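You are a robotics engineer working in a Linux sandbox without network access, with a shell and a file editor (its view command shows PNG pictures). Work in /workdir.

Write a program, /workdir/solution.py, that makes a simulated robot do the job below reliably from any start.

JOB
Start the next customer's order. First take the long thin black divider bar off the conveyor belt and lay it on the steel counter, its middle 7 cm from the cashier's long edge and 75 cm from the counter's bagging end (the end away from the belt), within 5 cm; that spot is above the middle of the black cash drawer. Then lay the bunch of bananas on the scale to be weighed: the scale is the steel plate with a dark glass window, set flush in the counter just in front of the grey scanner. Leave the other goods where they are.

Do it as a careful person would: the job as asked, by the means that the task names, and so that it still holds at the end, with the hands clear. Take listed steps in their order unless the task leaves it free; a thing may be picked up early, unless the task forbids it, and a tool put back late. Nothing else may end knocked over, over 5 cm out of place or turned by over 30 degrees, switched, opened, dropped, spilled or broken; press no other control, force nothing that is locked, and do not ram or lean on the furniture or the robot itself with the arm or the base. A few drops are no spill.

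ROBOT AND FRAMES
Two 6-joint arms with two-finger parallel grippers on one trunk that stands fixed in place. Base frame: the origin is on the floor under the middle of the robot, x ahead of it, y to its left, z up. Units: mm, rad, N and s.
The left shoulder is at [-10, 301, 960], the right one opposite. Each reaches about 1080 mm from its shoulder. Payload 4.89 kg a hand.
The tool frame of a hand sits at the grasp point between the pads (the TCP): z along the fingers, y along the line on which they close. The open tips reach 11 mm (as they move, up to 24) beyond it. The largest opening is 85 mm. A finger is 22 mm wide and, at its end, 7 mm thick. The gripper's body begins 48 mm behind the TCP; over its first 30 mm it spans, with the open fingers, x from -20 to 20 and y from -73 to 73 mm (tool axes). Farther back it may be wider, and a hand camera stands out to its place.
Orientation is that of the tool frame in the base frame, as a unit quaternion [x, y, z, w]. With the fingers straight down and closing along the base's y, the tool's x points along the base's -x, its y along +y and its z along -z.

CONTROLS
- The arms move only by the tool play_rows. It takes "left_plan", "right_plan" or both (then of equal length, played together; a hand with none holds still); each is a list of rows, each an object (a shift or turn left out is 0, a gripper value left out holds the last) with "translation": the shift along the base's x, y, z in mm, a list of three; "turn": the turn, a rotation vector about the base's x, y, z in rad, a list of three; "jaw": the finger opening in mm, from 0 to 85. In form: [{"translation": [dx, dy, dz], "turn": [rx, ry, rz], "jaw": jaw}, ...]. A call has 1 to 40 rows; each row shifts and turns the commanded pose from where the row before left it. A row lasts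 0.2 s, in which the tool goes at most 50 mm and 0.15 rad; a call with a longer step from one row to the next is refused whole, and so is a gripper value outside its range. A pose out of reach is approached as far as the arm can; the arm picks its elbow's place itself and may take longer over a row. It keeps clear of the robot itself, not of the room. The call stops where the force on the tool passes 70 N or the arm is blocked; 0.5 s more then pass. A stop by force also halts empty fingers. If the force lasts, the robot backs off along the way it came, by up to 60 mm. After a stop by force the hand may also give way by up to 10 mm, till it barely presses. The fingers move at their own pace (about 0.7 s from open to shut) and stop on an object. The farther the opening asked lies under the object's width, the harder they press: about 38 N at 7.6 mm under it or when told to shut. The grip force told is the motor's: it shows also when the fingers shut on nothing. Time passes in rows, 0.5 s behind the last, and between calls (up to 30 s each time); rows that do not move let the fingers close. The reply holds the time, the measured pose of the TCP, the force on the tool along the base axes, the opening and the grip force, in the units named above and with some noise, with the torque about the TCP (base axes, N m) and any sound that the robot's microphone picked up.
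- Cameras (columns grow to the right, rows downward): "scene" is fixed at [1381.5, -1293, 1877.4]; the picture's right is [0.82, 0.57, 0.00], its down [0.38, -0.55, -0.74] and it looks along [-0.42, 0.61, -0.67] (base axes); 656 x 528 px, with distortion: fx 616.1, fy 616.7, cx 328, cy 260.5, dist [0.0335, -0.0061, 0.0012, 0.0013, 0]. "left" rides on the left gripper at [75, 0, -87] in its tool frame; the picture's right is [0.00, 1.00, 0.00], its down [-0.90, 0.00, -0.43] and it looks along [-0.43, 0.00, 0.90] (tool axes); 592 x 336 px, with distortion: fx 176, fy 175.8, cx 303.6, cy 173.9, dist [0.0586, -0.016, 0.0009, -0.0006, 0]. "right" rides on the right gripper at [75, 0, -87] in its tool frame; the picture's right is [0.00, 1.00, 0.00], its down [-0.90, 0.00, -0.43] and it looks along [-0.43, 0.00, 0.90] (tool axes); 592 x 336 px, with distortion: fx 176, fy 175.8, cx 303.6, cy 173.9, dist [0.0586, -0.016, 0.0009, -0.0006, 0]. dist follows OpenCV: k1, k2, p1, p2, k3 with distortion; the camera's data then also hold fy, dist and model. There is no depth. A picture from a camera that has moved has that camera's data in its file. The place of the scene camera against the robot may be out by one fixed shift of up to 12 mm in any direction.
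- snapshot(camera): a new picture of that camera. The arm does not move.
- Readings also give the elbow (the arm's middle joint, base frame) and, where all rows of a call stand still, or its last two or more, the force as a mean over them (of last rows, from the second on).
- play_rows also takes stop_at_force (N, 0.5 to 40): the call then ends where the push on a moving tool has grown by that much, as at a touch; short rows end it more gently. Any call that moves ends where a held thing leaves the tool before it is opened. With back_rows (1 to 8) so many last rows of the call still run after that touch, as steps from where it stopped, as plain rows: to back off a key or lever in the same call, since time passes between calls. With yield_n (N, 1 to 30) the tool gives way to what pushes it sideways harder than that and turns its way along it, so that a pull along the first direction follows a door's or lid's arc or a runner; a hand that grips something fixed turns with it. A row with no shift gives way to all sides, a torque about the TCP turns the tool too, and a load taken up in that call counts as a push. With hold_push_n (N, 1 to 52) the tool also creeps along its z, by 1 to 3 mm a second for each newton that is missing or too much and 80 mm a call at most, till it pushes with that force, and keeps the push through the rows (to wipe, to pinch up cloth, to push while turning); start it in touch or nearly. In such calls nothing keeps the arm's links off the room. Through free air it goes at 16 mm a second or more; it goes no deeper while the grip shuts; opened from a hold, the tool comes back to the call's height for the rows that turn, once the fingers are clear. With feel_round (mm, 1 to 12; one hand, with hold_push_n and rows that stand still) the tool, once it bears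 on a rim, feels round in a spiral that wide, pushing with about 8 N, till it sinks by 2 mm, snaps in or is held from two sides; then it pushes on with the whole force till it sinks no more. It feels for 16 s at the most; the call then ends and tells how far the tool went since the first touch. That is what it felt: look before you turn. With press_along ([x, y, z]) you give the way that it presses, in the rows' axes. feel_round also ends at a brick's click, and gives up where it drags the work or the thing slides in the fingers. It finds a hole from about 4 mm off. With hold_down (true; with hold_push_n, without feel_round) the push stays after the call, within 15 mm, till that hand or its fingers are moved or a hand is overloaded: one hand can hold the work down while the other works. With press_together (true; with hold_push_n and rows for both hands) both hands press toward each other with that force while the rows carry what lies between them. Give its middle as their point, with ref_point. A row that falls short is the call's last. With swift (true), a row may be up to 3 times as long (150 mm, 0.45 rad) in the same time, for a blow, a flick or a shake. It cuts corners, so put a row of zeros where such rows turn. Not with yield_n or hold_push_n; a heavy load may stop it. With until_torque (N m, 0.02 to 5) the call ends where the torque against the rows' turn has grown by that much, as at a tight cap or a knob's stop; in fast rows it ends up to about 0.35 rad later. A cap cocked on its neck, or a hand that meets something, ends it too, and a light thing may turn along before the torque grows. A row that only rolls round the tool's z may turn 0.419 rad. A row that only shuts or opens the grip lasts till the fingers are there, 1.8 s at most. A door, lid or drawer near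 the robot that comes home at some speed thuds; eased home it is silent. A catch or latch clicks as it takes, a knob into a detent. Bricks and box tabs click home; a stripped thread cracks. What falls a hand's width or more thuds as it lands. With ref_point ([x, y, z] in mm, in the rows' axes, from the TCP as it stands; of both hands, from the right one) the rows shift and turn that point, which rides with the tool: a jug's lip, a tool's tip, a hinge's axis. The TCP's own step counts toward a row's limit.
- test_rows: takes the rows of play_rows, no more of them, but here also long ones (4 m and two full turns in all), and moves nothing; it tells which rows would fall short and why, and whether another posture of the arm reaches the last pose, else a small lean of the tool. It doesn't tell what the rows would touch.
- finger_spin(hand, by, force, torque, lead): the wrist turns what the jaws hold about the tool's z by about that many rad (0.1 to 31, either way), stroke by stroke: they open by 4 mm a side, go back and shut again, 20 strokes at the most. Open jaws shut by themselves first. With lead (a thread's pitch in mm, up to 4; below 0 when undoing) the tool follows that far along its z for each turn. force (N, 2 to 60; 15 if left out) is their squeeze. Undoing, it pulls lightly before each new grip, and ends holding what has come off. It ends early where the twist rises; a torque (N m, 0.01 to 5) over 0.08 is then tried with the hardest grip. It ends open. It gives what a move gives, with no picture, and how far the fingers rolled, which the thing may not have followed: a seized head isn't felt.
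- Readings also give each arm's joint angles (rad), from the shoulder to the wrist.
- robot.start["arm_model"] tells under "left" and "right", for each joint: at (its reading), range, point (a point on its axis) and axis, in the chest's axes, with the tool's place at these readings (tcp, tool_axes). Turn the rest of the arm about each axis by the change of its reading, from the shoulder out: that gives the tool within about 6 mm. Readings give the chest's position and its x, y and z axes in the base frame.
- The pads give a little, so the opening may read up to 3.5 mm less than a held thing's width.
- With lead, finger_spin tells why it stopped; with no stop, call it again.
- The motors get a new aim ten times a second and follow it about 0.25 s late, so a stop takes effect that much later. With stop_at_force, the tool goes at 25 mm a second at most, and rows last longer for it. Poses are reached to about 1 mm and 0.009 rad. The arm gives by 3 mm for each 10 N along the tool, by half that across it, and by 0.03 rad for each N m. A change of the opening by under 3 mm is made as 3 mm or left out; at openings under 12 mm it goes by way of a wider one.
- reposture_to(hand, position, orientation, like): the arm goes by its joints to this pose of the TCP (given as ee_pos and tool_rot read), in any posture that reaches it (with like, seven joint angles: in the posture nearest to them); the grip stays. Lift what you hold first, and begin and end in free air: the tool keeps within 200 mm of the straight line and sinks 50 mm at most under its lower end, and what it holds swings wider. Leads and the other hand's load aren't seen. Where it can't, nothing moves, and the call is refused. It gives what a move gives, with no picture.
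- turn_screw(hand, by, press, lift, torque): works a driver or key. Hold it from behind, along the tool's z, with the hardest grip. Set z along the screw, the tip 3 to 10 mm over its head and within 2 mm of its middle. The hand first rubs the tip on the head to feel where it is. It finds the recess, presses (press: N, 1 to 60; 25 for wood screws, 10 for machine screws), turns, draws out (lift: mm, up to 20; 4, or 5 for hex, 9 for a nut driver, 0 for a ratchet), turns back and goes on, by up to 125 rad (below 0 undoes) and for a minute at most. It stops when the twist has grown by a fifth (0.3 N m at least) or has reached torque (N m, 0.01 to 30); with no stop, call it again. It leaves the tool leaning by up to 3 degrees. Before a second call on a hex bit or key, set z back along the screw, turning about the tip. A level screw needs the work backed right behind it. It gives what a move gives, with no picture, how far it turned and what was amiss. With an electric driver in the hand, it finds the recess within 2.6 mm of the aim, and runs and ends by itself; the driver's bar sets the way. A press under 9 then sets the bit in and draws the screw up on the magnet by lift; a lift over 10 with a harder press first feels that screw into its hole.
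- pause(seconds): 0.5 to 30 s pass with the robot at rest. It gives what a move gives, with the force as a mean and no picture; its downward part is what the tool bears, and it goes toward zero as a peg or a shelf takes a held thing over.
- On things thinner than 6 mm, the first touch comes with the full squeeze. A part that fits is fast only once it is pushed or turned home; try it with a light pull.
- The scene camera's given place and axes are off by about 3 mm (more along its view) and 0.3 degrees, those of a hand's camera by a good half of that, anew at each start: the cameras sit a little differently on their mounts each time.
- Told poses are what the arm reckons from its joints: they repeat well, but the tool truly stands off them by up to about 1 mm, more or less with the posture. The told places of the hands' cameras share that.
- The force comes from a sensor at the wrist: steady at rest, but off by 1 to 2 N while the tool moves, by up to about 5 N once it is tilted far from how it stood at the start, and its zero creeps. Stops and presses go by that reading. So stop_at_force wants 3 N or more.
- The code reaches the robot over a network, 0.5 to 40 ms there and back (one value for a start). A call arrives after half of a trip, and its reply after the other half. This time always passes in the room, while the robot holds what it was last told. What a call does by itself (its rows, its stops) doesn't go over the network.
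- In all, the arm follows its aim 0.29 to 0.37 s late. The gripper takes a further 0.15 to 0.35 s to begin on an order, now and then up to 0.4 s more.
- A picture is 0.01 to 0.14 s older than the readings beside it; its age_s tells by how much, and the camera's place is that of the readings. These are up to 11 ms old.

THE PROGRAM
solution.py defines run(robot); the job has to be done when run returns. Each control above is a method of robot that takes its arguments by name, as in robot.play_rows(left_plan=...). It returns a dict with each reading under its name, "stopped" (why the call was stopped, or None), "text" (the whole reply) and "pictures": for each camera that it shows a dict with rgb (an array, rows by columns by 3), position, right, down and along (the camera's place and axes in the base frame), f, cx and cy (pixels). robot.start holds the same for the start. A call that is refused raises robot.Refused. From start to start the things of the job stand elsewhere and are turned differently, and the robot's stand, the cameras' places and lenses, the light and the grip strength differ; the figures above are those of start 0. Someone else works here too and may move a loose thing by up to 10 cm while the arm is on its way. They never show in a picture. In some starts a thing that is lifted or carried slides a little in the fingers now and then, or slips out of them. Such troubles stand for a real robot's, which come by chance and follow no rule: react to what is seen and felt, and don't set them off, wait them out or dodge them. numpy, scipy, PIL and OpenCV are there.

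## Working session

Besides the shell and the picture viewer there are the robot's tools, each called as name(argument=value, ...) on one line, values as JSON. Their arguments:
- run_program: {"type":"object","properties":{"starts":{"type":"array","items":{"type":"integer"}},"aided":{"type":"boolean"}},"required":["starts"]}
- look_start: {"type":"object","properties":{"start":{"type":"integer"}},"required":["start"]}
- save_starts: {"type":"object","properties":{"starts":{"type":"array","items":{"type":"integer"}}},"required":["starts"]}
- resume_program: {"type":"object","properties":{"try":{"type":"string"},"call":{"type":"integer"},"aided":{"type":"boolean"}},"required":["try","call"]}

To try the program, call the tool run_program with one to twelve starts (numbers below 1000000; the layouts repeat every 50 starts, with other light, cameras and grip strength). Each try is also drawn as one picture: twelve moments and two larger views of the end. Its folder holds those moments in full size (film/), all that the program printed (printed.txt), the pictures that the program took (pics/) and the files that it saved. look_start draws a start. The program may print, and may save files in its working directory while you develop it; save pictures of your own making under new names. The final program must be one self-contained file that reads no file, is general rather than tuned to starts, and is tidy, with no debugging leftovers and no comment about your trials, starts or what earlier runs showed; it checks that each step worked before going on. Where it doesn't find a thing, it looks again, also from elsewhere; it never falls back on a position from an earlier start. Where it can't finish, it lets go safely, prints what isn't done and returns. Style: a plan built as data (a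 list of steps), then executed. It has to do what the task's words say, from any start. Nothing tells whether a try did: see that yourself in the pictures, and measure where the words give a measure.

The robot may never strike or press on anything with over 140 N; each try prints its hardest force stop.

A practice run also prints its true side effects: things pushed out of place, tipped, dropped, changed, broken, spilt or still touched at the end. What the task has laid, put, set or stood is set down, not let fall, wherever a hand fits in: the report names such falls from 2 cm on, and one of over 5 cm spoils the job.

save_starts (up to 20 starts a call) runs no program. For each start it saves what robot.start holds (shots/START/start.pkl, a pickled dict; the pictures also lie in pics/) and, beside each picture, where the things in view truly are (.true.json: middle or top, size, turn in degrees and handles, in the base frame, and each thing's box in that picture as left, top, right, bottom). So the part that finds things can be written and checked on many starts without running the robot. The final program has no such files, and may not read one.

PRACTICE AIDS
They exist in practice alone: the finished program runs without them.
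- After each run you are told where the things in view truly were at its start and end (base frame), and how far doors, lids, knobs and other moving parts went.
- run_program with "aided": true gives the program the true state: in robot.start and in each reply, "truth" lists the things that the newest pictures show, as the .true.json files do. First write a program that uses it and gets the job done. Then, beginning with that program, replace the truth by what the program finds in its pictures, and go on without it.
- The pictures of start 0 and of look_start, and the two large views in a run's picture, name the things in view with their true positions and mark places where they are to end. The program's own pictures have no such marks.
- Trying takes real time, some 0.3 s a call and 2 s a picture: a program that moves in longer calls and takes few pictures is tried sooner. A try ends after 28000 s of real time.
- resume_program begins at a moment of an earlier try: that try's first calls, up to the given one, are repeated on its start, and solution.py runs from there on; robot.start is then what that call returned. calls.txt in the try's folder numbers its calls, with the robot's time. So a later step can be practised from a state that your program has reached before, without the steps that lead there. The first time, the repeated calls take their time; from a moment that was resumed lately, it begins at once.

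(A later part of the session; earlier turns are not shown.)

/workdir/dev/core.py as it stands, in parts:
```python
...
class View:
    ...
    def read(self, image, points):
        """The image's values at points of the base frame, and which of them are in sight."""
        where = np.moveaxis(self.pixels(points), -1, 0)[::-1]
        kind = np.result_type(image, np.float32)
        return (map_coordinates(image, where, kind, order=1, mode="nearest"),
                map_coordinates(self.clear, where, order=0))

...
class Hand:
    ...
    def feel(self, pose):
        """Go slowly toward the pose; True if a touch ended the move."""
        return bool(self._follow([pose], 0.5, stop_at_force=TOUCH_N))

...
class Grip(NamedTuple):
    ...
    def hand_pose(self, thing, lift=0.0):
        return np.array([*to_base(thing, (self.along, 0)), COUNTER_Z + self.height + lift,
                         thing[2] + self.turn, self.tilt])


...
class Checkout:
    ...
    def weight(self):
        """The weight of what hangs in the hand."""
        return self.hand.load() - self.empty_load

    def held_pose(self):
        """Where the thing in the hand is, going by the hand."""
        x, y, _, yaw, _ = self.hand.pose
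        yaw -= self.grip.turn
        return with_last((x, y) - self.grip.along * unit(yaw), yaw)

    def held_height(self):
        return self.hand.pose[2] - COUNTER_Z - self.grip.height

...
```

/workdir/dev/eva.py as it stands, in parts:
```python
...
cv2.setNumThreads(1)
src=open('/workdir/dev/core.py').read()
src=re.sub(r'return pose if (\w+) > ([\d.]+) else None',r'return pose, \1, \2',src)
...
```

run_program(starts=[11,14,16,17,8], aided=true)

```text
start 11: the program ran to its end; ended at 104 s after 59 calls; force stops 0; side effects: none; picture: runs/025_start11/film.png
truly, at the start (base frame, mm): lane divider bar middle [1088.0, -593.0, 884.0], turned 162.0 degrees; front strip top [585.0, 0.0, 870.0], turned -90.0 degrees; bunch of bananas middle [647.0, -189.0, 903.0], turned 90.0 degrees; scale top [910.0, -417.0, 870.0], turned -90.0 degrees; crumpled receipt middle [621.0, -700.0, 885.0], turned -90.0 degrees; ink pad middle [385.0, -790.0, 878.0], turned 0.0 degrees; lane light switch middle [471.0, -504.0, 766.0], turned to 12.0 degrees (shut -12.0, open 12.0); cash drawer middle [577.0, 6.0, 752.0], slid to 0.0 (shut 0.0, open 310.0); printer test key middle [210.0, -834.0, 996.0], slid to -0.0 (shut 0.0, open 2.0); belt switch middle [471.0, -418.0, 764.0], turned to -12.0 degrees (shut -12.0, open 12.0); grey bank card middle [765.0, -110.0, 870.0], turned -96.0 degrees
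truly, at the end (base frame, mm): lane divider bar middle [1124.0, -612.0, 884.0], turned 161.0 degrees; front strip top [585.0, 0.0, 870.0], turned -90.0 degrees; bunch of bananas middle [647.0, -189.0, 903.0], turned 90.0 degrees; scale top [910.0, -417.0, 870.0], turned -90.0 degrees; cracker box middle [1046.0, -733.0, 915.0], turned -108.0 degrees; enter key middle [1171.0, -702.0, 1143.0], slid to -0.0 (shut 0.0, open 3.0); delete key middle [1182.0, -703.0, 1170.0], slid to -0.0 (shut 0.0, open 3.0); scale platter middle [916.0, -418.0, 864.0], slid to 0.0 (shut 0.0, open 8.0); clear key middle [1189.0, -703.0, 1189.0], slid to -0.0 (shut 0.0, open 3.0); screen lead middle [1223.0, -376.0, 1019.0]; help key middle [1201.0, -701.0, 1223.0], slid to -0.0 (shut 0.0, open 3.0); load key middle [1208.0, -702.0, 1241.0], slid to -0.0 (shut 0.0, open 3.0); coupon key middle [1215.0, -702.0, 1259.0], slid to -0.0 (shut 0.0, open 3.0); total key middle [1220.0, -639.0, 1280.0], slid to -0.0 (shut 0.0, open 3.0); gift key middle [1221.0, -660.0, 1279.0], slid to -0.0 (shut 0.0, open 3.0); card key middle [1221.0, -681.0, 1278.0], slid to -0.0 (shut 0.0, open 3.0)
truly, parts that move: lane light switch turns from -12 (shut) to 12 (open) degrees: 12 at the start, 12 to 12 on the way, 12 at the end; cash drawer slides from 0 (shut) to 310 (open) mm: 0 at the start, 0 to 0 on the way, 0 at the end; printer test key slides from 0 (shut) to 2 (open) mm: -0 at the start, -0 to -0 on the way, -0 at the end; belt switch turns from -12 (shut) to 12 (open) degrees: -12 at the start, -12 to -12 on the way, -12 at the end; scale platter slides from 0 (shut) to 8 (open) mm: 0 at the start, 0 to 0 on the way, 0 at the end; number one key slides from 0 (shut) to 3 (open) mm: -0 at the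 start, -0 to -0 on the way, -0 at the end; number four key slides from 0 (shut) to 3 (open) mm: -0 at the start, -0 to -0 on the way, -0 at the end; enter key slides from 0 (shut) to 3 (open) mm: -0 at the start, -0 to -0 on the way, -0 at the end
done: measure the counter
done: find the scale
SCENARIO G
REHEARSAL set-up: the right hand doesn't reach its aim
REHEARSAL set-up: the right hand doesn't reach its aim
REHEARSAL set-up: the right hand doesn't reach its aim
not done: REHEARSAL set-up; lay the divider bar on the counter; lay the bananas on the scale; see that the bar is still in its place

start 14: the program ran to its end; ended at 173 s after 95 calls; force stops 0; side effects: none; picture: runs/025_start14/film.png
truly, at the start (base frame, mm): lane divider bar middle [1038.0, -593.0, 884.0], turned 162.0 degrees; front strip top [535.0, 0.0, 870.0], turned -90.0 degrees; bunch of bananas middle [597.0, -186.0, 903.0], turned 89.0 degrees; scale top [860.0, -417.0, 870.0], turned -90.0 degrees; crumpled receipt middle [571.0, -700.0, 885.0], turned -90.0 degrees; grey bank card middle [715.0, -110.0, 870.0], turned -96.0 degrees; cash drawer middle [527.0, 6.0, 752.0], slid to 0.0 (shut 0.0, open 310.0); blue gift card middle [755.0, -245.0, 870.0], turned -70.0 degrees; scale platter middle [866.0, -417.0, 864.0], slid to 0.0 (shut 0.0, open 8.0); tomato soup can middle [820.0, 90.0, 920.0], turned -65.0 degrees; sweet corn can middle [840.0, -110.0, 925.0], turned -85.0 degrees; tomato soup can middle [850.0, -10.0, 920.0], turned -110.0 degrees; baked beans can middle [800.0, 180.0, 925.0], turned -90.0 degrees
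truly, at the end (base frame, mm): lane divider bar middle [480.0, 6.0, 884.0], turned 90.0 degrees; front strip top [535.0, 0.0, 870.0], turned -90.0 degrees; bunch of bananas middle [871.0, -423.0, 903.0], turned 148.0 degrees; scale top [860.0, -417.0, 870.0], turned -90.0 degrees; grey bank card middle [715.0, -110.0, 870.0], turned -96.0 degrees; cash drawer middle [527.0, 6.0, 752.0], slid to 0.0 (shut 0.0, open 310.0); tomato soup can middle [820.0, 90.0, 920.0], turned -65.0 degrees; baked beans can middle [800.0, 180.0, 925.0], turned -90.0 degrees; tomato soup can middle [850.0, -10.0, 920.0], turned -110.0 degrees; sweet corn can middle [840.0, -110.0, 925.0], turned -85.0 degrees
truly, parts that move: cash drawer slides from 0 (shut) to 310 (open) mm: 0 at the start, 0 to 0 on the way, 0 at the end; scale platter slides from 0 (shut) to 8 (open) mm: 0 at the start, 0 to 0.3 on the way, 0.3 at the end; lane light switch turns from -12 (shut) to 12 (open) degrees: 12 at the start, 12 to 12 on the way, 12 at the end; belt switch turns from -12 (shut) to 12 (open) degrees: -12 at the start, -12 to -12 on the way, -12 at the end; till power switch turns from -12 (shut) to 12 (open) degrees: 12 at the start, 12 to 12 on the way, 12 at the end; number zero key slides from 0 (shut) to 3 (open) mm: -0 at the start, -0 to -0 on the way, -0 at the end; number one key slides from 0 (shut) to 3 (open) mm: -0 at the start, -0 to -0 on the way, -0 at the end; number four key slides from 0 (shut) to 3 (open) mm: -0 at the start, -0 to -0 on the way, -0 at the end
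done: measure the counter
done: find the scale
SCENARIO H
done: REHEARSAL set-up
done: lay the divider bar on the counter
done: lay the bananas on the scale
done: see that the bar is still in its place

start 16: the program ran to its end; ended at 177 s after 99 calls; force stops 0; side effects: none; picture: runs/025_start16/film.png
truly, at the start (base frame, mm): lane divider bar middle [1038.0, -643.0, 884.0], turned 162.0 degrees; front strip top [535.0, -50.0, 870.0], turned -90.0 degrees; bunch of bananas middle [599.0, -234.0, 903.0], turned 103.0 degrees; scale top [860.0, -467.0, 870.0], turned -90.0 degrees; cash drawer middle [527.0, -44.0, 752.0], slid to 0.0 (shut 0.0, open 310.0); grey bank card middle [715.0, -160.0, 870.0], turned -96.0 degrees; crumpled receipt middle [571.0, -750.0, 885.0], turned -90.0 degrees; blue gift card middle [755.0, -295.0, 870.0], turned -70.0 degrees; tomato soup can middle [820.0, 40.0, 920.0], turned -65.0 degrees; baked beans can middle [800.0, 130.0, 925.0], turned -90.0 degrees; tomato soup can middle [850.0, -60.0, 920.0], turned -110.0 degrees; sweet corn can middle [840.0, -160.0, 925.0], turned -85.0 degrees
truly, at the end (base frame, mm): lane divider bar middle [475.0, -43.0, 884.0], turned 90.0 degrees; front strip top [535.0, -50.0, 870.0], turned -90.0 degrees; bunch of bananas middle [874.0, -472.0, 903.0], turned 147.0 degrees; scale top [860.0, -467.0, 870.0], turned -90.0 degrees; grey bank card middle [715.0, -160.0, 870.0], turned -96.0 degrees; cash drawer middle [527.0, -44.0, 752.0], slid to 0.0 (shut 0.0, open 310.0); tomato soup can middle [820.0, 40.0, 920.0], turned -65.0 degrees; baked beans can middle [800.0, 130.0, 925.0], turned -90.0 degrees; tomato soup can middle [850.0, -60.0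, 920.0], turned -110.0 degrees; sweet corn can middle [840.0, -160.0, 925.0], turned -85.0 degrees
truly, parts that move: cash drawer slides from 0 (shut) to 310 (open) mm: 0 at the start, 0 to 0 on the way, 0 at the end; belt switch turns from -12 (shut) to 12 (open) degrees: -12 at the start, -12 to -12 on the way, -12 at the end; till power switch turns from -12 (shut) to 12 (open) degrees: 12 at the start, 12 to 12 on the way, 12 at the end; lane light switch turns from -12 (shut) to 12 (open) degrees: 12 at the start, 12 to 12 on the way, 12 at the end; scale platter slides from 0 (shut) to 8 (open) mm: 0 at the start, 0 to 0.3 on the way, 0.3 at the end; number zero key slides from 0 (shut) to 3 (open) mm: -0 at the start, -0 to -0 on the way, -0 at the end; number one key slides from 0 (shut) to 3 (open) mm: -0 at the start, -0 to -0 on the way, -0 at the end; double zero key slides from 0 (shut) to 3 (open) mm: -0 at the start, -0 to -0 on the way, -0 at the end
done: measure the counter
done: find the scale
SCENARIO I
done: REHEARSAL set-up
lay the divider bar on the counter: REHEARSAL stop
done: lay the divider bar on the counter
lay the bananas on the scale: it no longer lies where it was seen
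done: lay the bananas on the scale
done: see that the bar is still in its place

start 17: the program ran to its end; ended at 157 s after 89 calls; force stops 0; side effects: none; picture: runs/025_start17/film.png
truly, at the start (base frame, mm): lane divider bar middle [1088.0, -593.0, 884.0], turned 162.0 degrees; front strip top [585.0, 0.0, 870.0], turned -90.0 degrees; bunch of bananas middle [642.0, -217.0, 903.0], turned 104.0 degrees; scale top [910.0, -417.0, 870.0], turned -90.0 degrees; crumpled receipt middle [621.0, -700.0, 885.0], turned -90.0 degrees; lane light switch middle [471.0, -504.0, 766.0], turned to 12.0 degrees (shut -12.0, open 12.0); belt switch middle [471.0, -418.0, 764.0], turned to -12.0 degrees (shut -12.0, open 12.0); cash drawer middle [577.0, 6.0, 752.0], slid to 0.0 (shut 0.0, open 310.0); grey bank card middle [765.0, -110.0, 870.0], turned -96.0 degrees; till power switch middle [471.0, -332.0, 766.0], turned to 12.0 degrees (shut -12.0, open 12.0); blue gift card middle [805.0, -245.0, 870.0], turned -70.0 degrees
truly, at the end (base frame, mm): lane divider bar middle [525.0, 3.0, 884.0], turned 90.0 degrees; front strip top [585.0, 0.0, 870.0], turned -90.0 degrees; bunch of bananas middle [916.0, -425.0, 903.0], turned 147.0 degrees; scale top [910.0, -417.0, 870.0], turned -90.0 degrees; grey bank card middle [765.0, -110.0, 870.0], turned -96.0 degrees; cash drawer middle [577.0, 6.0, 752.0], slid to 0.0 (shut 0.0, open 310.0); tomato soup can middle [870.0, 90.0, 920.0], turned -65.0 degrees; baked beans can middle [850.0, 180.0, 925.0], turned -90.0 degrees; tomato soup can middle [900.0, -10.0, 920.0], turned -110.0 degrees; sweet corn can middle [890.0, -110.0, 925.0], turned -85.0 degrees
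truly, parts that move: lane light switch turns from -12 (shut) to 12 (open) degrees: 12 at the start, 12 to 12 on the way, 12 at the end; belt switch turns from -12 (shut) to 12 (open) degrees: -12 at the start, -12 to -12 on the way, -12 at the end; cash drawer slides from 0 (shut) to 310 (open) mm: 0 at the start, 0 to 0 on the way, 0 at the end; till power switch turns from -12 (shut) to 12 (open) degrees: 12 at the start, 12 to 12 on the way, 12 at the end; scale platter slides from 0 (shut) to 8 (open) mm: 0 at the start, 0 to 0.3 on the way, 0.3 at the end; number zero key slides from 0 (shut) to 3 (open) mm: -0 at the start, -0 to -0 on the way, -0 at the end; number one key slides from 0 (shut) to 3 (open) mm: -0 at the start, -0 to -0 on the way, -0 at the end; number two key slides from 0 (shut) to 3 (open) mm: -0 at the start, -0 to -0 on the way, -0 at the end
done: measure the counter
done: find the scale
SCENARIO J
done: REHEARSAL set-up
lay the divider bar on the counter: REHEARSAL stop
done: lay the divider bar on the counter
done: lay the bananas on the scale
done: see that the bar is still in its place

start 8: the program ran to its end; ended at 185 s after 104 calls; force stops 0; side effects: none; picture: runs/025_start8/film.png
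truly, at the start (base frame, mm): lane divider bar middle [1038.0, -593.0, 884.0], turned 162.0 degrees; front strip top [535.0, 0.0, 870.0], turned -90.0 degrees; bunch of bananas middle [591.0, -212.0, 903.0], turned -100.0 degrees; scale top [860.0, -417.0, 870.0], turned -90.0 degrees; lane light switch middle [421.0, -504.0, 766.0], turned to 12.0 degrees (shut -12.0, open 12.0); crumpled receipt middle [571.0, -700.0, 885.0], turned -90.0 degrees; belt switch middle [421.0, -418.0, 764.0], turned to -12.0 degrees (shut -12.0, open 12.0); till power switch middle [421.0, -332.0, 766.0], turned to 12.0 degrees (shut -12.0, open 12.0); grey bank card middle [715.0, -110.0, 870.0], turned -96.0 degrees; ink pad middle [335.0, -790.0, 878.0], turned 0.0 degrees; cash drawer middle [527.0, 6.0, 752.0], slid to 0.0 (shut 0.0, open 310.0); tomato soup can middle [820.0, 90.0, 920.0], turned -65.0 degrees; baked beans can middle [800.0, 180.0, 925.0], turned -90.0 degrees; printer test key middle [160.0, -834.0, 996.0], slid to -0.0 (shut 0.0, open 2.0); tomato soup can middle [850.0, -10.0, 920.0], turned -110.0 degrees; sweet corn can middle [840.0, -110.0, 925.0], turned -85.0 degrees
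truly, at the end (base frame, mm): lane divider bar middle [475.0, 2.0, 884.0], turned 89.0 degrees; front strip top [535.0, 0.0, 870.0], turned -90.0 degrees; bunch of bananas middle [871.0, -419.0, 903.0], turned -153.0 degrees; scale top [860.0, -417.0, 870.0], turned -90.0 degrees; grey bank card middle [715.0, -110.0, 870.0], turned -96.0 degrees; cash drawer middle [527.0, 6.0, 752.0], slid to 0.0 (shut 0.0, open 310.0); tomato soup can middle [820.0, 90.0, 920.0], turned -65.0 degrees; baked beans can middle [800.0, 180.0, 925.0], turned -90.0 degrees; tomato soup can middle [850.0, -10.0, 920.0], turned -110.0 degrees; sweet corn can middle [840.0, -110.0, 925.0], turned -85.0 degrees
truly, parts that move: lane light switch turns from -12 (shut) to 12 (open) degrees: 12 at the start, 12 to 12 on the way, 12 at the end; belt switch turns from -12 (shut) to 12 (open) degrees: -12 at the start, -12 to -12 on the way, -12 at the end; till power switch turns from -12 (shut) to 12 (open) degrees: 12 at the start, 12 to 12 on the way, 12 at the end; cash drawer slides from 0 (shut) to 310 (open) mm: 0 at the start, 0 to 0 on the way, 0 at the end; printer test key slides from 0 (shut) to 2 (open) mm: -0 at the start, -0 to -0 on the way, -0 at the end; scale platter slides from 0 (shut) to 8 (open) mm: 0 at the start, 0 to 0.3 on the way, 0.3 at the end; number zero key slides from 0 (shut) to 3 (open) mm: -0 at the start, -0 to -0 on the way, -0 at the end; number one key slides from 0 (shut) to 3 (open) mm: -0 at the start, -0 to -0 on the way, -0 at the end
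done: measure the counter
done: find the scale
SCENARIO C
done: REHEARSAL set-up
lay the divider bar on the counter: REHEARSAL stop
done: lay the divider bar on the counter
lay the bananas on the scale: it no longer lies where it was seen
done: lay the bananas on the scale
done: see that the bar is still in its place
```

```bash
cd /workdir && sed -E 's/ q \[[^]]*\]//; s/ +/ /g; s/; the commanded.*//' runs/025_start11/log.txt | cut -c1-130 | sed -n 13,62p | grep -vE 'bunch|^pause|^jaw[58]'; grep -hE '^(jaw[23]|go.* w 2[6-9]\.[0-9] [0-9]?[0-9]\.|go.* w 3[0-3])' runs/025_start1[467]/log.txt | sed -E 's/^([a-z0-9]+) .* w ([0-9.]+) ([0-9.]+).*/\1:\3/' | tr '\n' ' '
```

```text
go 19.7 [933.2, -589.3, 1100.2] F [0.4, 0.5, 1.4] w 85.3 0.1 
>> find_bar [1087. -595. 342.] err [0.1 2.3 0. ] true [1088. -593. 162.] 1.6s
go 25.3 [995.2, -565.1, 958.8] F [0.3, 0.0, 1.0] w 52.5 0.1 
>> track_bar [1087. -595. -18.] err [0.6 1.8 0. ] true [1088. -593. 162.] 0.0s
feel 28.7 [1020.5, -572.6, 900.2] F [-0.5, 0.0, 0.8] w 52.5 0.0 
jaw0 31.7 [1020.5, -572.6, 900.2] F [-0.6, 0.6, 1.0] w 27.9 31.4 
go 33.4 [1020.0, -572.7, 928.1] F [0.4, -0.4, -0.8] w 27.9 32.0 
go 34.9 [1052.3, -583.7, 927.3] F [-0.1, 0.3, -0.5] w 27.9 32.3 
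go 35.8 [1052.3, -583.8, 927.4] F [0.7, 0.4, -0.8] w 27.9 32.0 
## REHEARSAL set-up: the right hand doesn't reach its aim
feel 38.0 [1052.8, -583.3, 900.0] F [-0.6, 0.1, 1.0] w 27.9 31.9 stopped in row 2 (right hand): the force on the tool changed by a
go 41.2 [1026.8, -574.8, 1029.1] F [-0.5, 0.0, 0.2] w 52.1 0.2 
go 45.5 [579.4, -195.5, 1136.5] F [0.7, -0.6, 0.0] w 52.5 0.0 
go 51.4 [936.8, -595.4, 1099.8] F [0.4, 0.3, 0.4] w 85.3 0.1 
>> find_bar [1122. -607. 162.] err [-1.6 2.7 -0.3] true [1121. -604. 162.] 1.6s
go 56.9 [1000.9, -566.6, 958.8] F [-0.1, -0.4, 0.5] w 52.1 0.1 
>> track_bar [1121. -606. -18.] err [-0.6 2.4 -0.2] true [1121. -604. 162.] 0.0s
feel 60.3 [1025.5, -575.0, 900.5] F [-0.5, 0.0, 0.7] w 52.5 0.1 
jaw0 63.2 [1025.5, -575.1, 900.5] F [-0.6, -0.2, 0.7] w 27.9 31.3 
go 64.9 [1024.9, -574.8, 927.0] F [-0.5, 0.0, -1.2] w 27.9 31.6 
go 66.2 [1044.8, -580.9, 929.7] F [-32.3, 8.4, 0.1] w 27.9 31.3 
go 67.3 [1046.5, -581.7, 929.6] F [-32.4, 8.3, 0.5] w 27.9 32.7 
## REHEARSAL set-up: the right hand doesn't reach its aim
feel 69.1 [1048.1, -582.5, 909.3] F [-0.4, -0.1, -0.4] w 27.9 32.1 stopped in row 2 (right hand): the force on the tool changed by
go 72.5 [1022.4, -573.1, 1029.9] F [0.0, -0.5, 0.4] w 52.5 0.0 
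go 76.7 [579.6, -196.5, 1134.6] F [0.5, -0.1, 0.8] w 52.5 0.0 
go 82.6 [953.5, -606.6, 1099.3] F [0.6, -0.1, 0.9] w 85.3 0.0 
>> find_bar [1123. -610. 341.] err [-0.3 1.9 -0.6] true [1123. -608. 162.] 1.6s
go 88.0 [1001.7, -568.6, 960.0] F [0.0, 0.2, 1.1] w 52.5 0.1 
>> track_bar [1123. -610. -19.] err [-0.8 2.1 -1. ] true [1123. -608. 162.] 0.0s
feel 91.4 [1028.2, -578.3, 899.6] F [-0.4, 0.0, 1.2] w 52.1 0.0 
jaw0 94.2 [1028.3, -578.4, 899.7] F [-0.3, 0.9, 0.8] w 27.9 32.2 
go 95.9 [1028.0, -577.9, 927.9] F [0.0, -0.4, -0.9] w 27.9 31.5 
go 97.2 [1046.4, -584.8, 929.0] F [-32.3, 8.5, 1.3] w 27.9 31.8 
go 98.3 [1047.8, -584.6, 928.4] F [-30.0, 7.7, 1.3] w 27.9 31.6 
## REHEARSAL set-up: the right hand doesn't reach its aim
go:26.9 go:26.6 go:27.2 go:26.7 go:26.7 go:26.8 go:26.7 go:27.2 jaw37:0.1 jaw34:0.3 jaw30:3.6 jaw34:0.0 jaw28:7.7 jaw31:7.6 jaw27:9.6 go:9.6 go:10.1 go:9.5 go:10.0 go:33.1 go:34.1 go:33.9 go:33.4 go:34.0 go:33.6 go:34.3 go:34.2 jaw37:0.0 jaw34:0.1 jaw30:7.0 jaw34:0.0 jaw29:5.6 jaw32:5.6 jaw27:11.3 go:11.5 go:12.1 go:11.3 go:11.7 go:43.9 go:44.3 go:43.3 go:43.0 go:43.8 go:43.8 go:43.6 go:44.0 go:43.6 jaw37:0.5 jaw34:0.7 jaw30:0.9 jaw27:12.6 go:8.9 go:10.2 go:11.7 go:10.1 
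```

```bash
cd /workdir && sed -n '1,52p;385,420p' dev/core.py; echo ...; sed -n '/^class Checkout/,$p' dev/core.py; awk 'length>100' dev/core.py; python3 -m pyflakes dev/core.py 2>&1 | head
```

```text
"""Checkout job: lay the divider bar on the counter, then the bananas on the scale.

The left hand only looks; the right hand does the work.  Lengths are in mm and angles in
rad.  A thing's pose on the counter is (x, y, yaw) in the base frame.  A hand's pose is
(x, y, z, yaw, tilt): its fingers point down and lean by `tilt` toward `yaw`.
"""
from typing import NamedTuple

import cv2
import numpy as np
from scipy.ndimage import map_coordinates
from scipy.optimize import least_squares
from scipy.spatial.transform import Rotation

# The counter's frame stands on the corner of the cashier's edge and the bagging end:
# x runs across the counter, y along it and out past that end.
COUNTER_Z = 870.0
BAR_GOAL = (70.0, -750.0)
BAR_TOLERANCE = 25.0

# Shapes, each in its own frame.  A rectangle is (x from, x to, y from, y to).
BAR_LENGTH, BAR_SIDE = 360.0, 28.0
PLATE_HALF = (149.0, 111.0)
WINDOW = (-46, 80, -53, 53)
SCANNER = (152, 380, -88, 88)
# Half of the bunch as chains of spheres (x toward the crown, y, z, radius).
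BUNCH_CHAINS = (
    ((80, 3, 56, 5), (64, 3, 37, 6), (41, 6, 23, 15), (5, 10, 17, 17),
     (-30, 14, 21, 18), (-65, 16, 37, 14), (-79, 18, 50, 6)),
    ((80, 7, 56, 5), (64, 6, 38, 6), (40, 11, 24, 16), (7, 25, 18, 17),
     (-28, 37, 25, 18), (-54, 47, 37, 15), (-67, 52, 49, 7)),
    ((95, 0, 68, 6), (92, 17, 66, 6)),
)

CARRY_HEIGHT = 28.0      # of a carried thing over the counter
TRAVEL_HEIGHT = 160.0    # of the empty hand over the counter
HOVER = 65.0             # of the hand before a grip, back along its fingers
LEAST_GAP = 8.0          # to the bananas when the bar is carried past them
AMPLE_GAP = 16.0
TOUCH_N = 5.0
JAW_STEP = 3.05          # the least change of opening that the gripper makes
JAW_STIFFNESS = 6.0      # at most, in N for each mm that the jaws are kept from closing
FRUIT_GRIP_N = 13.0      # as hard as the bananas' neck is pressed
FRUIT_JAW = 27.0         # carries them, and doesn't bruise them if they shift in the fingers
HAND_HALF_WIDTH = 72.0
FINGERS_HALF = (50.0, 50.0)          # the room that the fingers take up round their hold
BAR_HOLDS = (-70, -100, -130, -160)  # from the bar's middle; from each its end stays in sight
BAR_LANES = (70, 55, 40, 25)         # from the cashier's edge; in each it is over the counter


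class Trouble(Exception):
    """An action didn't have the effect that it should."""
        tilt = np.arctan2(fingers[:2] @ unit(yaw), -fingers[2])
        return np.array([*self.reading("ee_pos"), yaw, tilt])

    @property
    def holds(self):
        return self.reading("grip_force") > 3 and self.reading("width") > 15

    def look(self):
        picture = self.robot.snapshot(camera=self.side)["pictures"][self.side]
        return View(picture, self.reading("width"))

    def load(self):
        """The downward force on the hand at rest."""
        self.reply = self.robot.pause(seconds=0.5)
        return -self.reading("force")[2]

    def set_jaw(self, opening):
        """Drive the jaws to an opening; gives why that was cut short, if it was."""
        self.jaw = float(opening)
        return self._play([{"jaw": self.jaw}, {}, {}])

    def squeeze(self, opening, force):
        """Close to this opening, or until the fingers press with this force, in ever finer steps
        so that they never press much harder.  A fine step is made by easing off first."""
        while self.reading("grip_force") < force and self.jaw > opening + 0.5:
            pressing = self.reading("grip_force")
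            step = JAW_STEP if pressing < 1.5 else (force + 4 - pressing) / JAW_STIFFNESS
            aims = [max(self.jaw - step, opening)]
            if self.jaw - aims[0] < JAW_STEP - 0.01:
                aims.insert(0, self.jaw + JAW_STEP)
            if any(self.set_jaw(aim) for aim in aims):
                raise Trouble("it slipped as the fingers closed")

    def move(self, *poses, pace=1.0):
        """Go through the poses in free air."""
        for path in (poses, poses[-1:]):
...
class Checkout:
    """What is known of the checkout, and the actions that the plan is made of."""

    def __init__(self, robot):
        self.robot = robot
        self.left, self.hand = Hand(robot, "left"), Hand(robot, "right")
        self.counter = self.scale = self.bar = self.bunch = None
        self.view = None          # the right hand's latest picture
        self.grip = None          # set while the fingers stand round a thing
        self.empty_load = 0.0

    # Places and looks

    def spot(self, inward, along, yaw=0.0):
        """A pose given in the counter's frame."""
        return with_last(to_base(self.counter, (inward, along)), self.counter[2] + yaw)

    def inward(self, place):
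        return to_local(self.counter, place[:2])[0]

    def along(self, place):
        return to_local(self.counter, place[:2])[1]

    def scene(self):
        return View(self.robot.snapshot(camera="scene")["pictures"]["scene"])

    def look_at(self, place):
        """Look at a place from above; the farther in it is, the more from the cashier's side."""
        inward = np.clip(self.inward(place), 120, 640)
        height, back, tilt = (np.interp(inward, (300, 600), ends)
                              for ends in ((265, 230), (55, 150), np.radians((15, 35))))
        x, y, yaw = self.spot(inward - back, self.along(place))
        self.hand.travel(np.array([x, y, COUNTER_Z + height, yaw, tilt]))
        if self.hand.jaw < 80:
            self.hand.set_jaw(85)
        self.view = self.hand.look()
        return self.view

    def search(self, name, find, places):
        """Look at one place after another until the thing is seen."""
        for place in places:
            if place is not None:
                found = find(self.look_at(place), place)
                if found is not None and distance(found, place) > 120:
                    found = find(self.look_at(found), found)
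                if found is not None:
                    return found
        raise Trouble(f"the {name} can't be found")

    def measure_counter(self):
        """Find the corner of the cashier's edge and the bagging end with the left hand."""
        def look_from(x, y):
            self.left.travel(np.array([x, y, COUNTER_Z + 330, 0, np.radians(10)]))
            return self.left.look()

        for place in ((330, 450), (300, 700), (380, 250)):
            guess = find_front_end(look_from(*place))
            if guess is not None:
                self.counter = find_corner(look_from(*to_base(guess, (-20, 200))), guess)
                if self.counter is not None:
                    return
        raise Trouble("the counter's corner can't be found")

    def locate_scale(self):
        shoulder = self.along(self.robot.start["arm_model"]["right"]["point"][0])
        places = [self.spot(inward, shoulder + aside)
                  for inward, aside in ((430, 0), (350, 150), (350, -150), (550, 0))]
        self.scale = self.search(
            "scale", lambda view, near: find_scale(view, near, self.counter[2]), places)

    def locate_bar(self):
        beside = self.along(self.scale)
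        places = [self.bar, self.spot(620, beside - 170), self.spot(560, beside - 60),
                  self.spot(560, beside - 300), self.spot(350, beside), self.spot(120, beside),
                  self.spot(*BAR_GOAL)]
        self.bar = self.search("divider bar", find_bar, places)
        self.bar[2] = wrap(self.bar[2], self.counter[2] - 0.75 * np.pi, np.pi)

    def locate_bunch(self):
        beside = self.along(self.scale)
        places = [find_bunch(self.scene(), self.spot(300, beside + 200)), self.bunch]
        places += [self.spot(200, beside + aside) for aside in (200, 0, 450)] + [self.scale]
        self.bunch = self.search("bunch of bananas", find_bunch, places)
        self.bunch[2] = wrap(self.bunch[2])

    # Taking, carrying and setting down

    def confirm(self, thing, grip, track):
        """Look whether the place to grip still is where it was; gives the thing's pose."""
        seen = track(self.hand.look(), thing)
        if seen is None or distance(grip.hand_pose(seen), grip.hand_pose(thing)) > 15:
            raise Trouble("it no longer lies where it was seen")
        return seen

    def approach(self, thing, grip, track):
        """Bring the open fingers round a thing; gives its pose as seen from close by."""
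        self.hand.set_jaw(grip.opening)
        self.hand.travel(backed_off(grip.hand_pose(thing), HOVER))
        thing = self.confirm(thing, grip, track)
        touched = self.hand.feel(grip.hand_pose(thing))
        if touched and self.hand.pose[2] > COUNTER_Z + grip.height + 8:
            raise Trouble("the fingers met something on their way down")
        self.empty_load = self.hand.load()
        self.grip = grip
        return thing

    def weight(self):
        """The weight of what hangs in the hand."""
        return self.hand.load() - self.empty_load

    def held_pose(self):
        """Where the thing in the hand is, going by the hand."""
        x, y, _, yaw, _ = self.hand.pose
        yaw -= self.grip.turn
        return with_last((x, y) - self.grip.along * unit(yaw), yaw)

    def held_height(self):
        return self.hand.pose[2] - COUNTER_Z - self.grip.height

    def carry(self, aim):
        """Carry the held thing to a pose, low over the counter."""
        start = self.held_pose()
        path = in_between([start, aim], 1 + int(abs(aim[2] - start[2]) / 0.06))
        self.hand.move(*[self.grip.hand_pose(pose, CARRY_HEIGHT) for pose in path], pace=0.55)
        if not self.hand.holds:
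            raise Trouble("it slipped out of the fingers")

    def lift(self):
        self.hand.move(self.grip.hand_pose(self.held_pose(), CARRY_HEIGHT), pace=0.15)

    def let_go(self):
        """Set down whatever the hand holds, open the fingers and draw them clear."""
        if self.grip is not None:
            if self.held_height() > 2 and (self.hand.holds or self.weight() > 2):
                self.hand.feel(self.grip.hand_pose(self.held_pose(), -6))
            self.hand.set_jaw(self.grip.opening)
            self.grip = None
        self.hand.rise()

    # The divider bar

    def bar_route(self, bunch, gap=LEAST_GAP):
        """Stops that take the bar to its goal past the bananas, or None if they are in the way.

        The bar is drawn out lengthwise from between the scanner and the goods, turned in the
        free space in front of the scale, and taken along the cashier's edge.
        """
        stops = [self.bar]
        hold = self.grip.along if self.grip else BAR_HOLDS[0]
        heading = self.bar[2] - self.counter[2]
        if self.inward(self.bar) > 400 and abs(heading) < 0.7:
            out = (self.inward(self.bar) - 400) / np.cos(heading)
            stops.append(with_last(to_base(self.bar, (-out, 0)), self.bar[2]))
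        if self.along(self.bar) < self.along(self.scale) + 100:
            stops.append(self.spot(30 - hold, self.along(self.scale), heading))
        routes = [stops + [self.spot(*place, -np.pi / 2) for place in
                           ((lane, self.along(stops[-1])), (lane, BAR_GOAL[1]), BAR_GOAL)]
                  for lane in BAR_LANES]
        gaps = [min(route_clearance(route, hold, bunch), AMPLE_GAP) for route in routes]
        return routes[np.argmax(gaps)][1:] if max(gaps) >= gap else None

    def clear_way(self):
        """If the bananas lie in the bar's way, move them aside by as little as will do."""
        self.locate_bunch()
        self.locate_bar()
        if self.bar_route(self.bunch) is not None:
            return
        shifts = sorted(grid(range(0, 161, 20), range(0, 161, 20)).reshape(-1, 2),
                        key=np.linalg.norm)
        for shift in shifts:
            aside = self.spot(*to_local(self.counter, self.bunch[:2]) + shift,
                              self.bunch[2] - self.counter[2])
            if self.bar_route(aside, AMPLE_GAP) is not None:
                self.take_bunch()
                self.carry_bunch_through([aside])
                self.let_go()
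                self.locate_bunch()
                self.locate_bar()
                return
        raise Trouble("the bananas can't be put out of the bar's way")

    def bar_grip(self):
        """The grip nearest the bar's middle that is in reach and has room for the hand."""
        area = Map(self.view, self.bar, 300, 5)
        goods = cv2.erode(area.of(self.view.coloured()), np.ones((3, 3))) > 0.5
        scanner = to_base(self.scale, grid(np.arange(*SCANNER[:2], 8), SCANNER[2:]))
        obstacles = to_local(self.bar, np.vstack([area.points[goods][:, :2], *scanner]))
        shoulder = self.robot.start["arm_model"]["right"]["point"][0]
        tilt = np.radians(25 if self.inward(self.bar) > 350 else 0)

        def room(grip):
            beside = np.abs(obstacles[:, 0] - grip.along + 30) < 45
            return np.abs(obstacles[beside, 1]).min(initial=HAND_HALF_WIDTH)

        grips = [Grip(along, 30, 0, tilt, 52) for along in BAR_HOLDS]
        grips = [grip for grip in grips if distance(grip.hand_pose(self.bar), shoulder) < 995]
        if not grips:
            raise Trouble("the bar is out of reach")
        return max(grips, key=room)

    def take_bar(self):
        self.bar = self.approach(self.bar, self.bar_grip(), track_bar)
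        self.hand.set_jaw(0)
        if not self.hand.holds or abs(self.hand.reading("width") - BAR_SIDE) > 5:
            raise Trouble("the fingers didn't close on the bar")
        self.lift()

    def carry_bar(self):
        seen = find_bunch(self.scene(), self.bunch)
        if seen is not None and distance(seen, self.bunch) > 25:
            self.bunch = seen
        route = self.bar_route(self.bunch)
        if route is None:
            raise Trouble("the bananas lie in the bar's way")
        try:
            for stop in route:
                self.carry(stop)
        finally:
            self.bar = self.held_pose()

    def check_bar(self):
        self.locate_bar()
        miss = distance(self.bar, self.spot(*BAR_GOAL))
        if miss > BAR_TOLERANCE:
            raise Trouble(f"the bar lies {miss:.0f} mm from its goal")

    # The bananas

    def take_bunch(self):
        """Take the bunch by its neck: the fruit would wedge itself out of the fingers."""
        yaw = self.bunch[2]
        turn = 0 if abs(yaw) < np.radians(125) else -np.pi * np.sign(yaw)
        self.bunch = self.approach(self.bunch, Grip(68, 38, turn, 0, 64), track_bunch)
        if turn == 0:  # from the other side, the crown now hides the fruit
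            self.confirm(self.bunch, self.grip, track_bunch)
        self.hand.squeeze(FRUIT_JAW, FRUIT_GRIP_N)
        if not self.hand.holds or not 22 < self.hand.reading("width") < 43:
            raise Trouble("the fingers didn't close on the bananas' neck")
        self.lift()

    def carry_bunch_through(self, stops):
        try:
            for stop in stops:
                if self.weight() < 3.5:
                    raise Trouble("the hand doesn't bear the bananas' weight")
                if self.hand.reading("grip_force") < 5:
                    self.hand.set_jaw(self.hand.jaw - JAW_STEP)
                self.carry(stop)
        finally:
            self.bunch = self.held_pose()

    def carry_bunch(self):
        """To the scale, turned in front of it so that the crown points to the cashier."""
        yaw = self.bunch[2] - self.counter[2]
        final = -self.grip.turn if self.grip.turn else np.copysign(np.radians(150), yaw)
        stops = [with_last(self.scale[:2], self.counter[2] + final)]
        if abs(self.along(self.bunch) - self.along(self.scale)) > 60 or abs(final - yaw) > 0.7:
            stops[:0] = [self.spot(250, self.along(self.scale), angle) for angle in (yaw, final)]
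        self.carry_bunch_through(stops)

    def check_bunch(self):
        self.locate_bunch()
        extent = np.abs(to_local(self.scale, bunch_spheres(self.bunch)[:, :2])) + BUNCH[:, 3:]
        if (extent > PLATE_HALF).any():
            raise Trouble("the bananas reach over the scale's edge")


def route_clearance(route, hold, bunch):
    """The least gap between the bananas and the bar, with the fingers on it, along a route."""
    fruit = bunch_spheres(bunch)[:, :2]
    gaps = []
    for pose in in_between(route, 20):
        for middle, half in ((0, (BAR_LENGTH / 2, BAR_SIDE / 2)), (hold, FINGERS_HALF)):
            beyond = np.abs(to_local(pose, fruit) - (middle, 0)) - half
            gaps.append(np.linalg.norm(np.maximum(beyond, 0), axis=1) - BUNCH[:, 3])
    return np.min(gaps)


# ---------------------------------------------------------------- the plan

class Step(NamedTuple):
    """Actions that are run in order, and again from the first if one of them goes wrong."""
    name: str
    tries: int
    actions: tuple
    unless: tuple = ()  # checks that show that there is nothing to do


LAY_BAR = (Checkout.clear_way, Checkout.take_bar, Checkout.carry_bar, Checkout.let_go,
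           Checkout.check_bar)
LAY_BUNCH = (Checkout.locate_bunch, Checkout.take_bunch, Checkout.carry_bunch, Checkout.let_go,
             Checkout.check_bunch)
PLAN = [
    Step("measure the counter", 2, (Checkout.measure_counter,)),
    Step("find the scale", 2, (Checkout.locate_scale,)),
    Step("lay the divider bar on the counter", 8, LAY_BAR),
    Step("lay the bananas on the scale", 8, LAY_BUNCH),
    Step("see that the bar is still in its place", 3, LAY_BAR, unless=(Checkout.check_bar,)),
]


def attempt(checkout, name, actions):
    try:
        for action in actions:
            action(checkout)
    except (Trouble, checkout.robot.Refused) as trouble:
        print(f"{name}: {trouble}")
        return False
    return True


def carry_out(checkout, step):
    if step.unless and attempt(checkout, step.name, step.unless):
        return True
    for _ in range(step.tries):
        if attempt(checkout, step.name, step.actions):
            return True
        attempt(checkout, "let go", (Checkout.let_go,))
    return False


def run(robot):
    checkout = Checkout(robot)
    for index, step in enumerate(PLAN):
        if not carry_out(checkout, step):
            print("not done: " + "; ".join(rest.name for rest in PLAN[index:]))
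            return
        print(f"done: {step.name}")
python3.13: No module named pyflakes
```

```bash
cd /workdir && python3 - <<'E'
p='/workdir/dev/core.py'
s=open(p).read()
def rep(a,b):
    global s
    assert s.count(a)==1,(s.count(a),a)
    s=s.replace(a,b)
rep("""            if self.held_height() > 2 and (self.hand.holds or self.weight() > 2):
                self.hand.feel(self.grip.hand_pose(self.held_pose(), -6))
""","""            for _ in range(2):  # a touch that comes early has to be felt again
                if self.held_height() > 4 and (self.hand.holds or self.weight() > 2):
                    self.hand.feel(self.grip.hand_pose(self.held_pose(), -6))
""")
rep("FRUIT_JAW = 27.0         # carries them, and doesn't bruise them if they shift in the fingers\n",
    "FRUIT_JAW = 27.0         # a little under the neck's width\n")
rep("AMPLE_GAP = 16.0\n","AMPLE_GAP = 16.0         # the same, where there is a choice\n")
open(p,'w').write(s)
E
cp dev/core.py solution.py; python3 -c "import sys; sys.path.insert(0,'/workdir'); import solution"; grep -nE 'truth|open\(|pickle|start [0-9]|trial' solution.py; md5sum solution.py
```

```text
c408b5f2986c2e13ee8f0dd1d17de354  solution.py
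```

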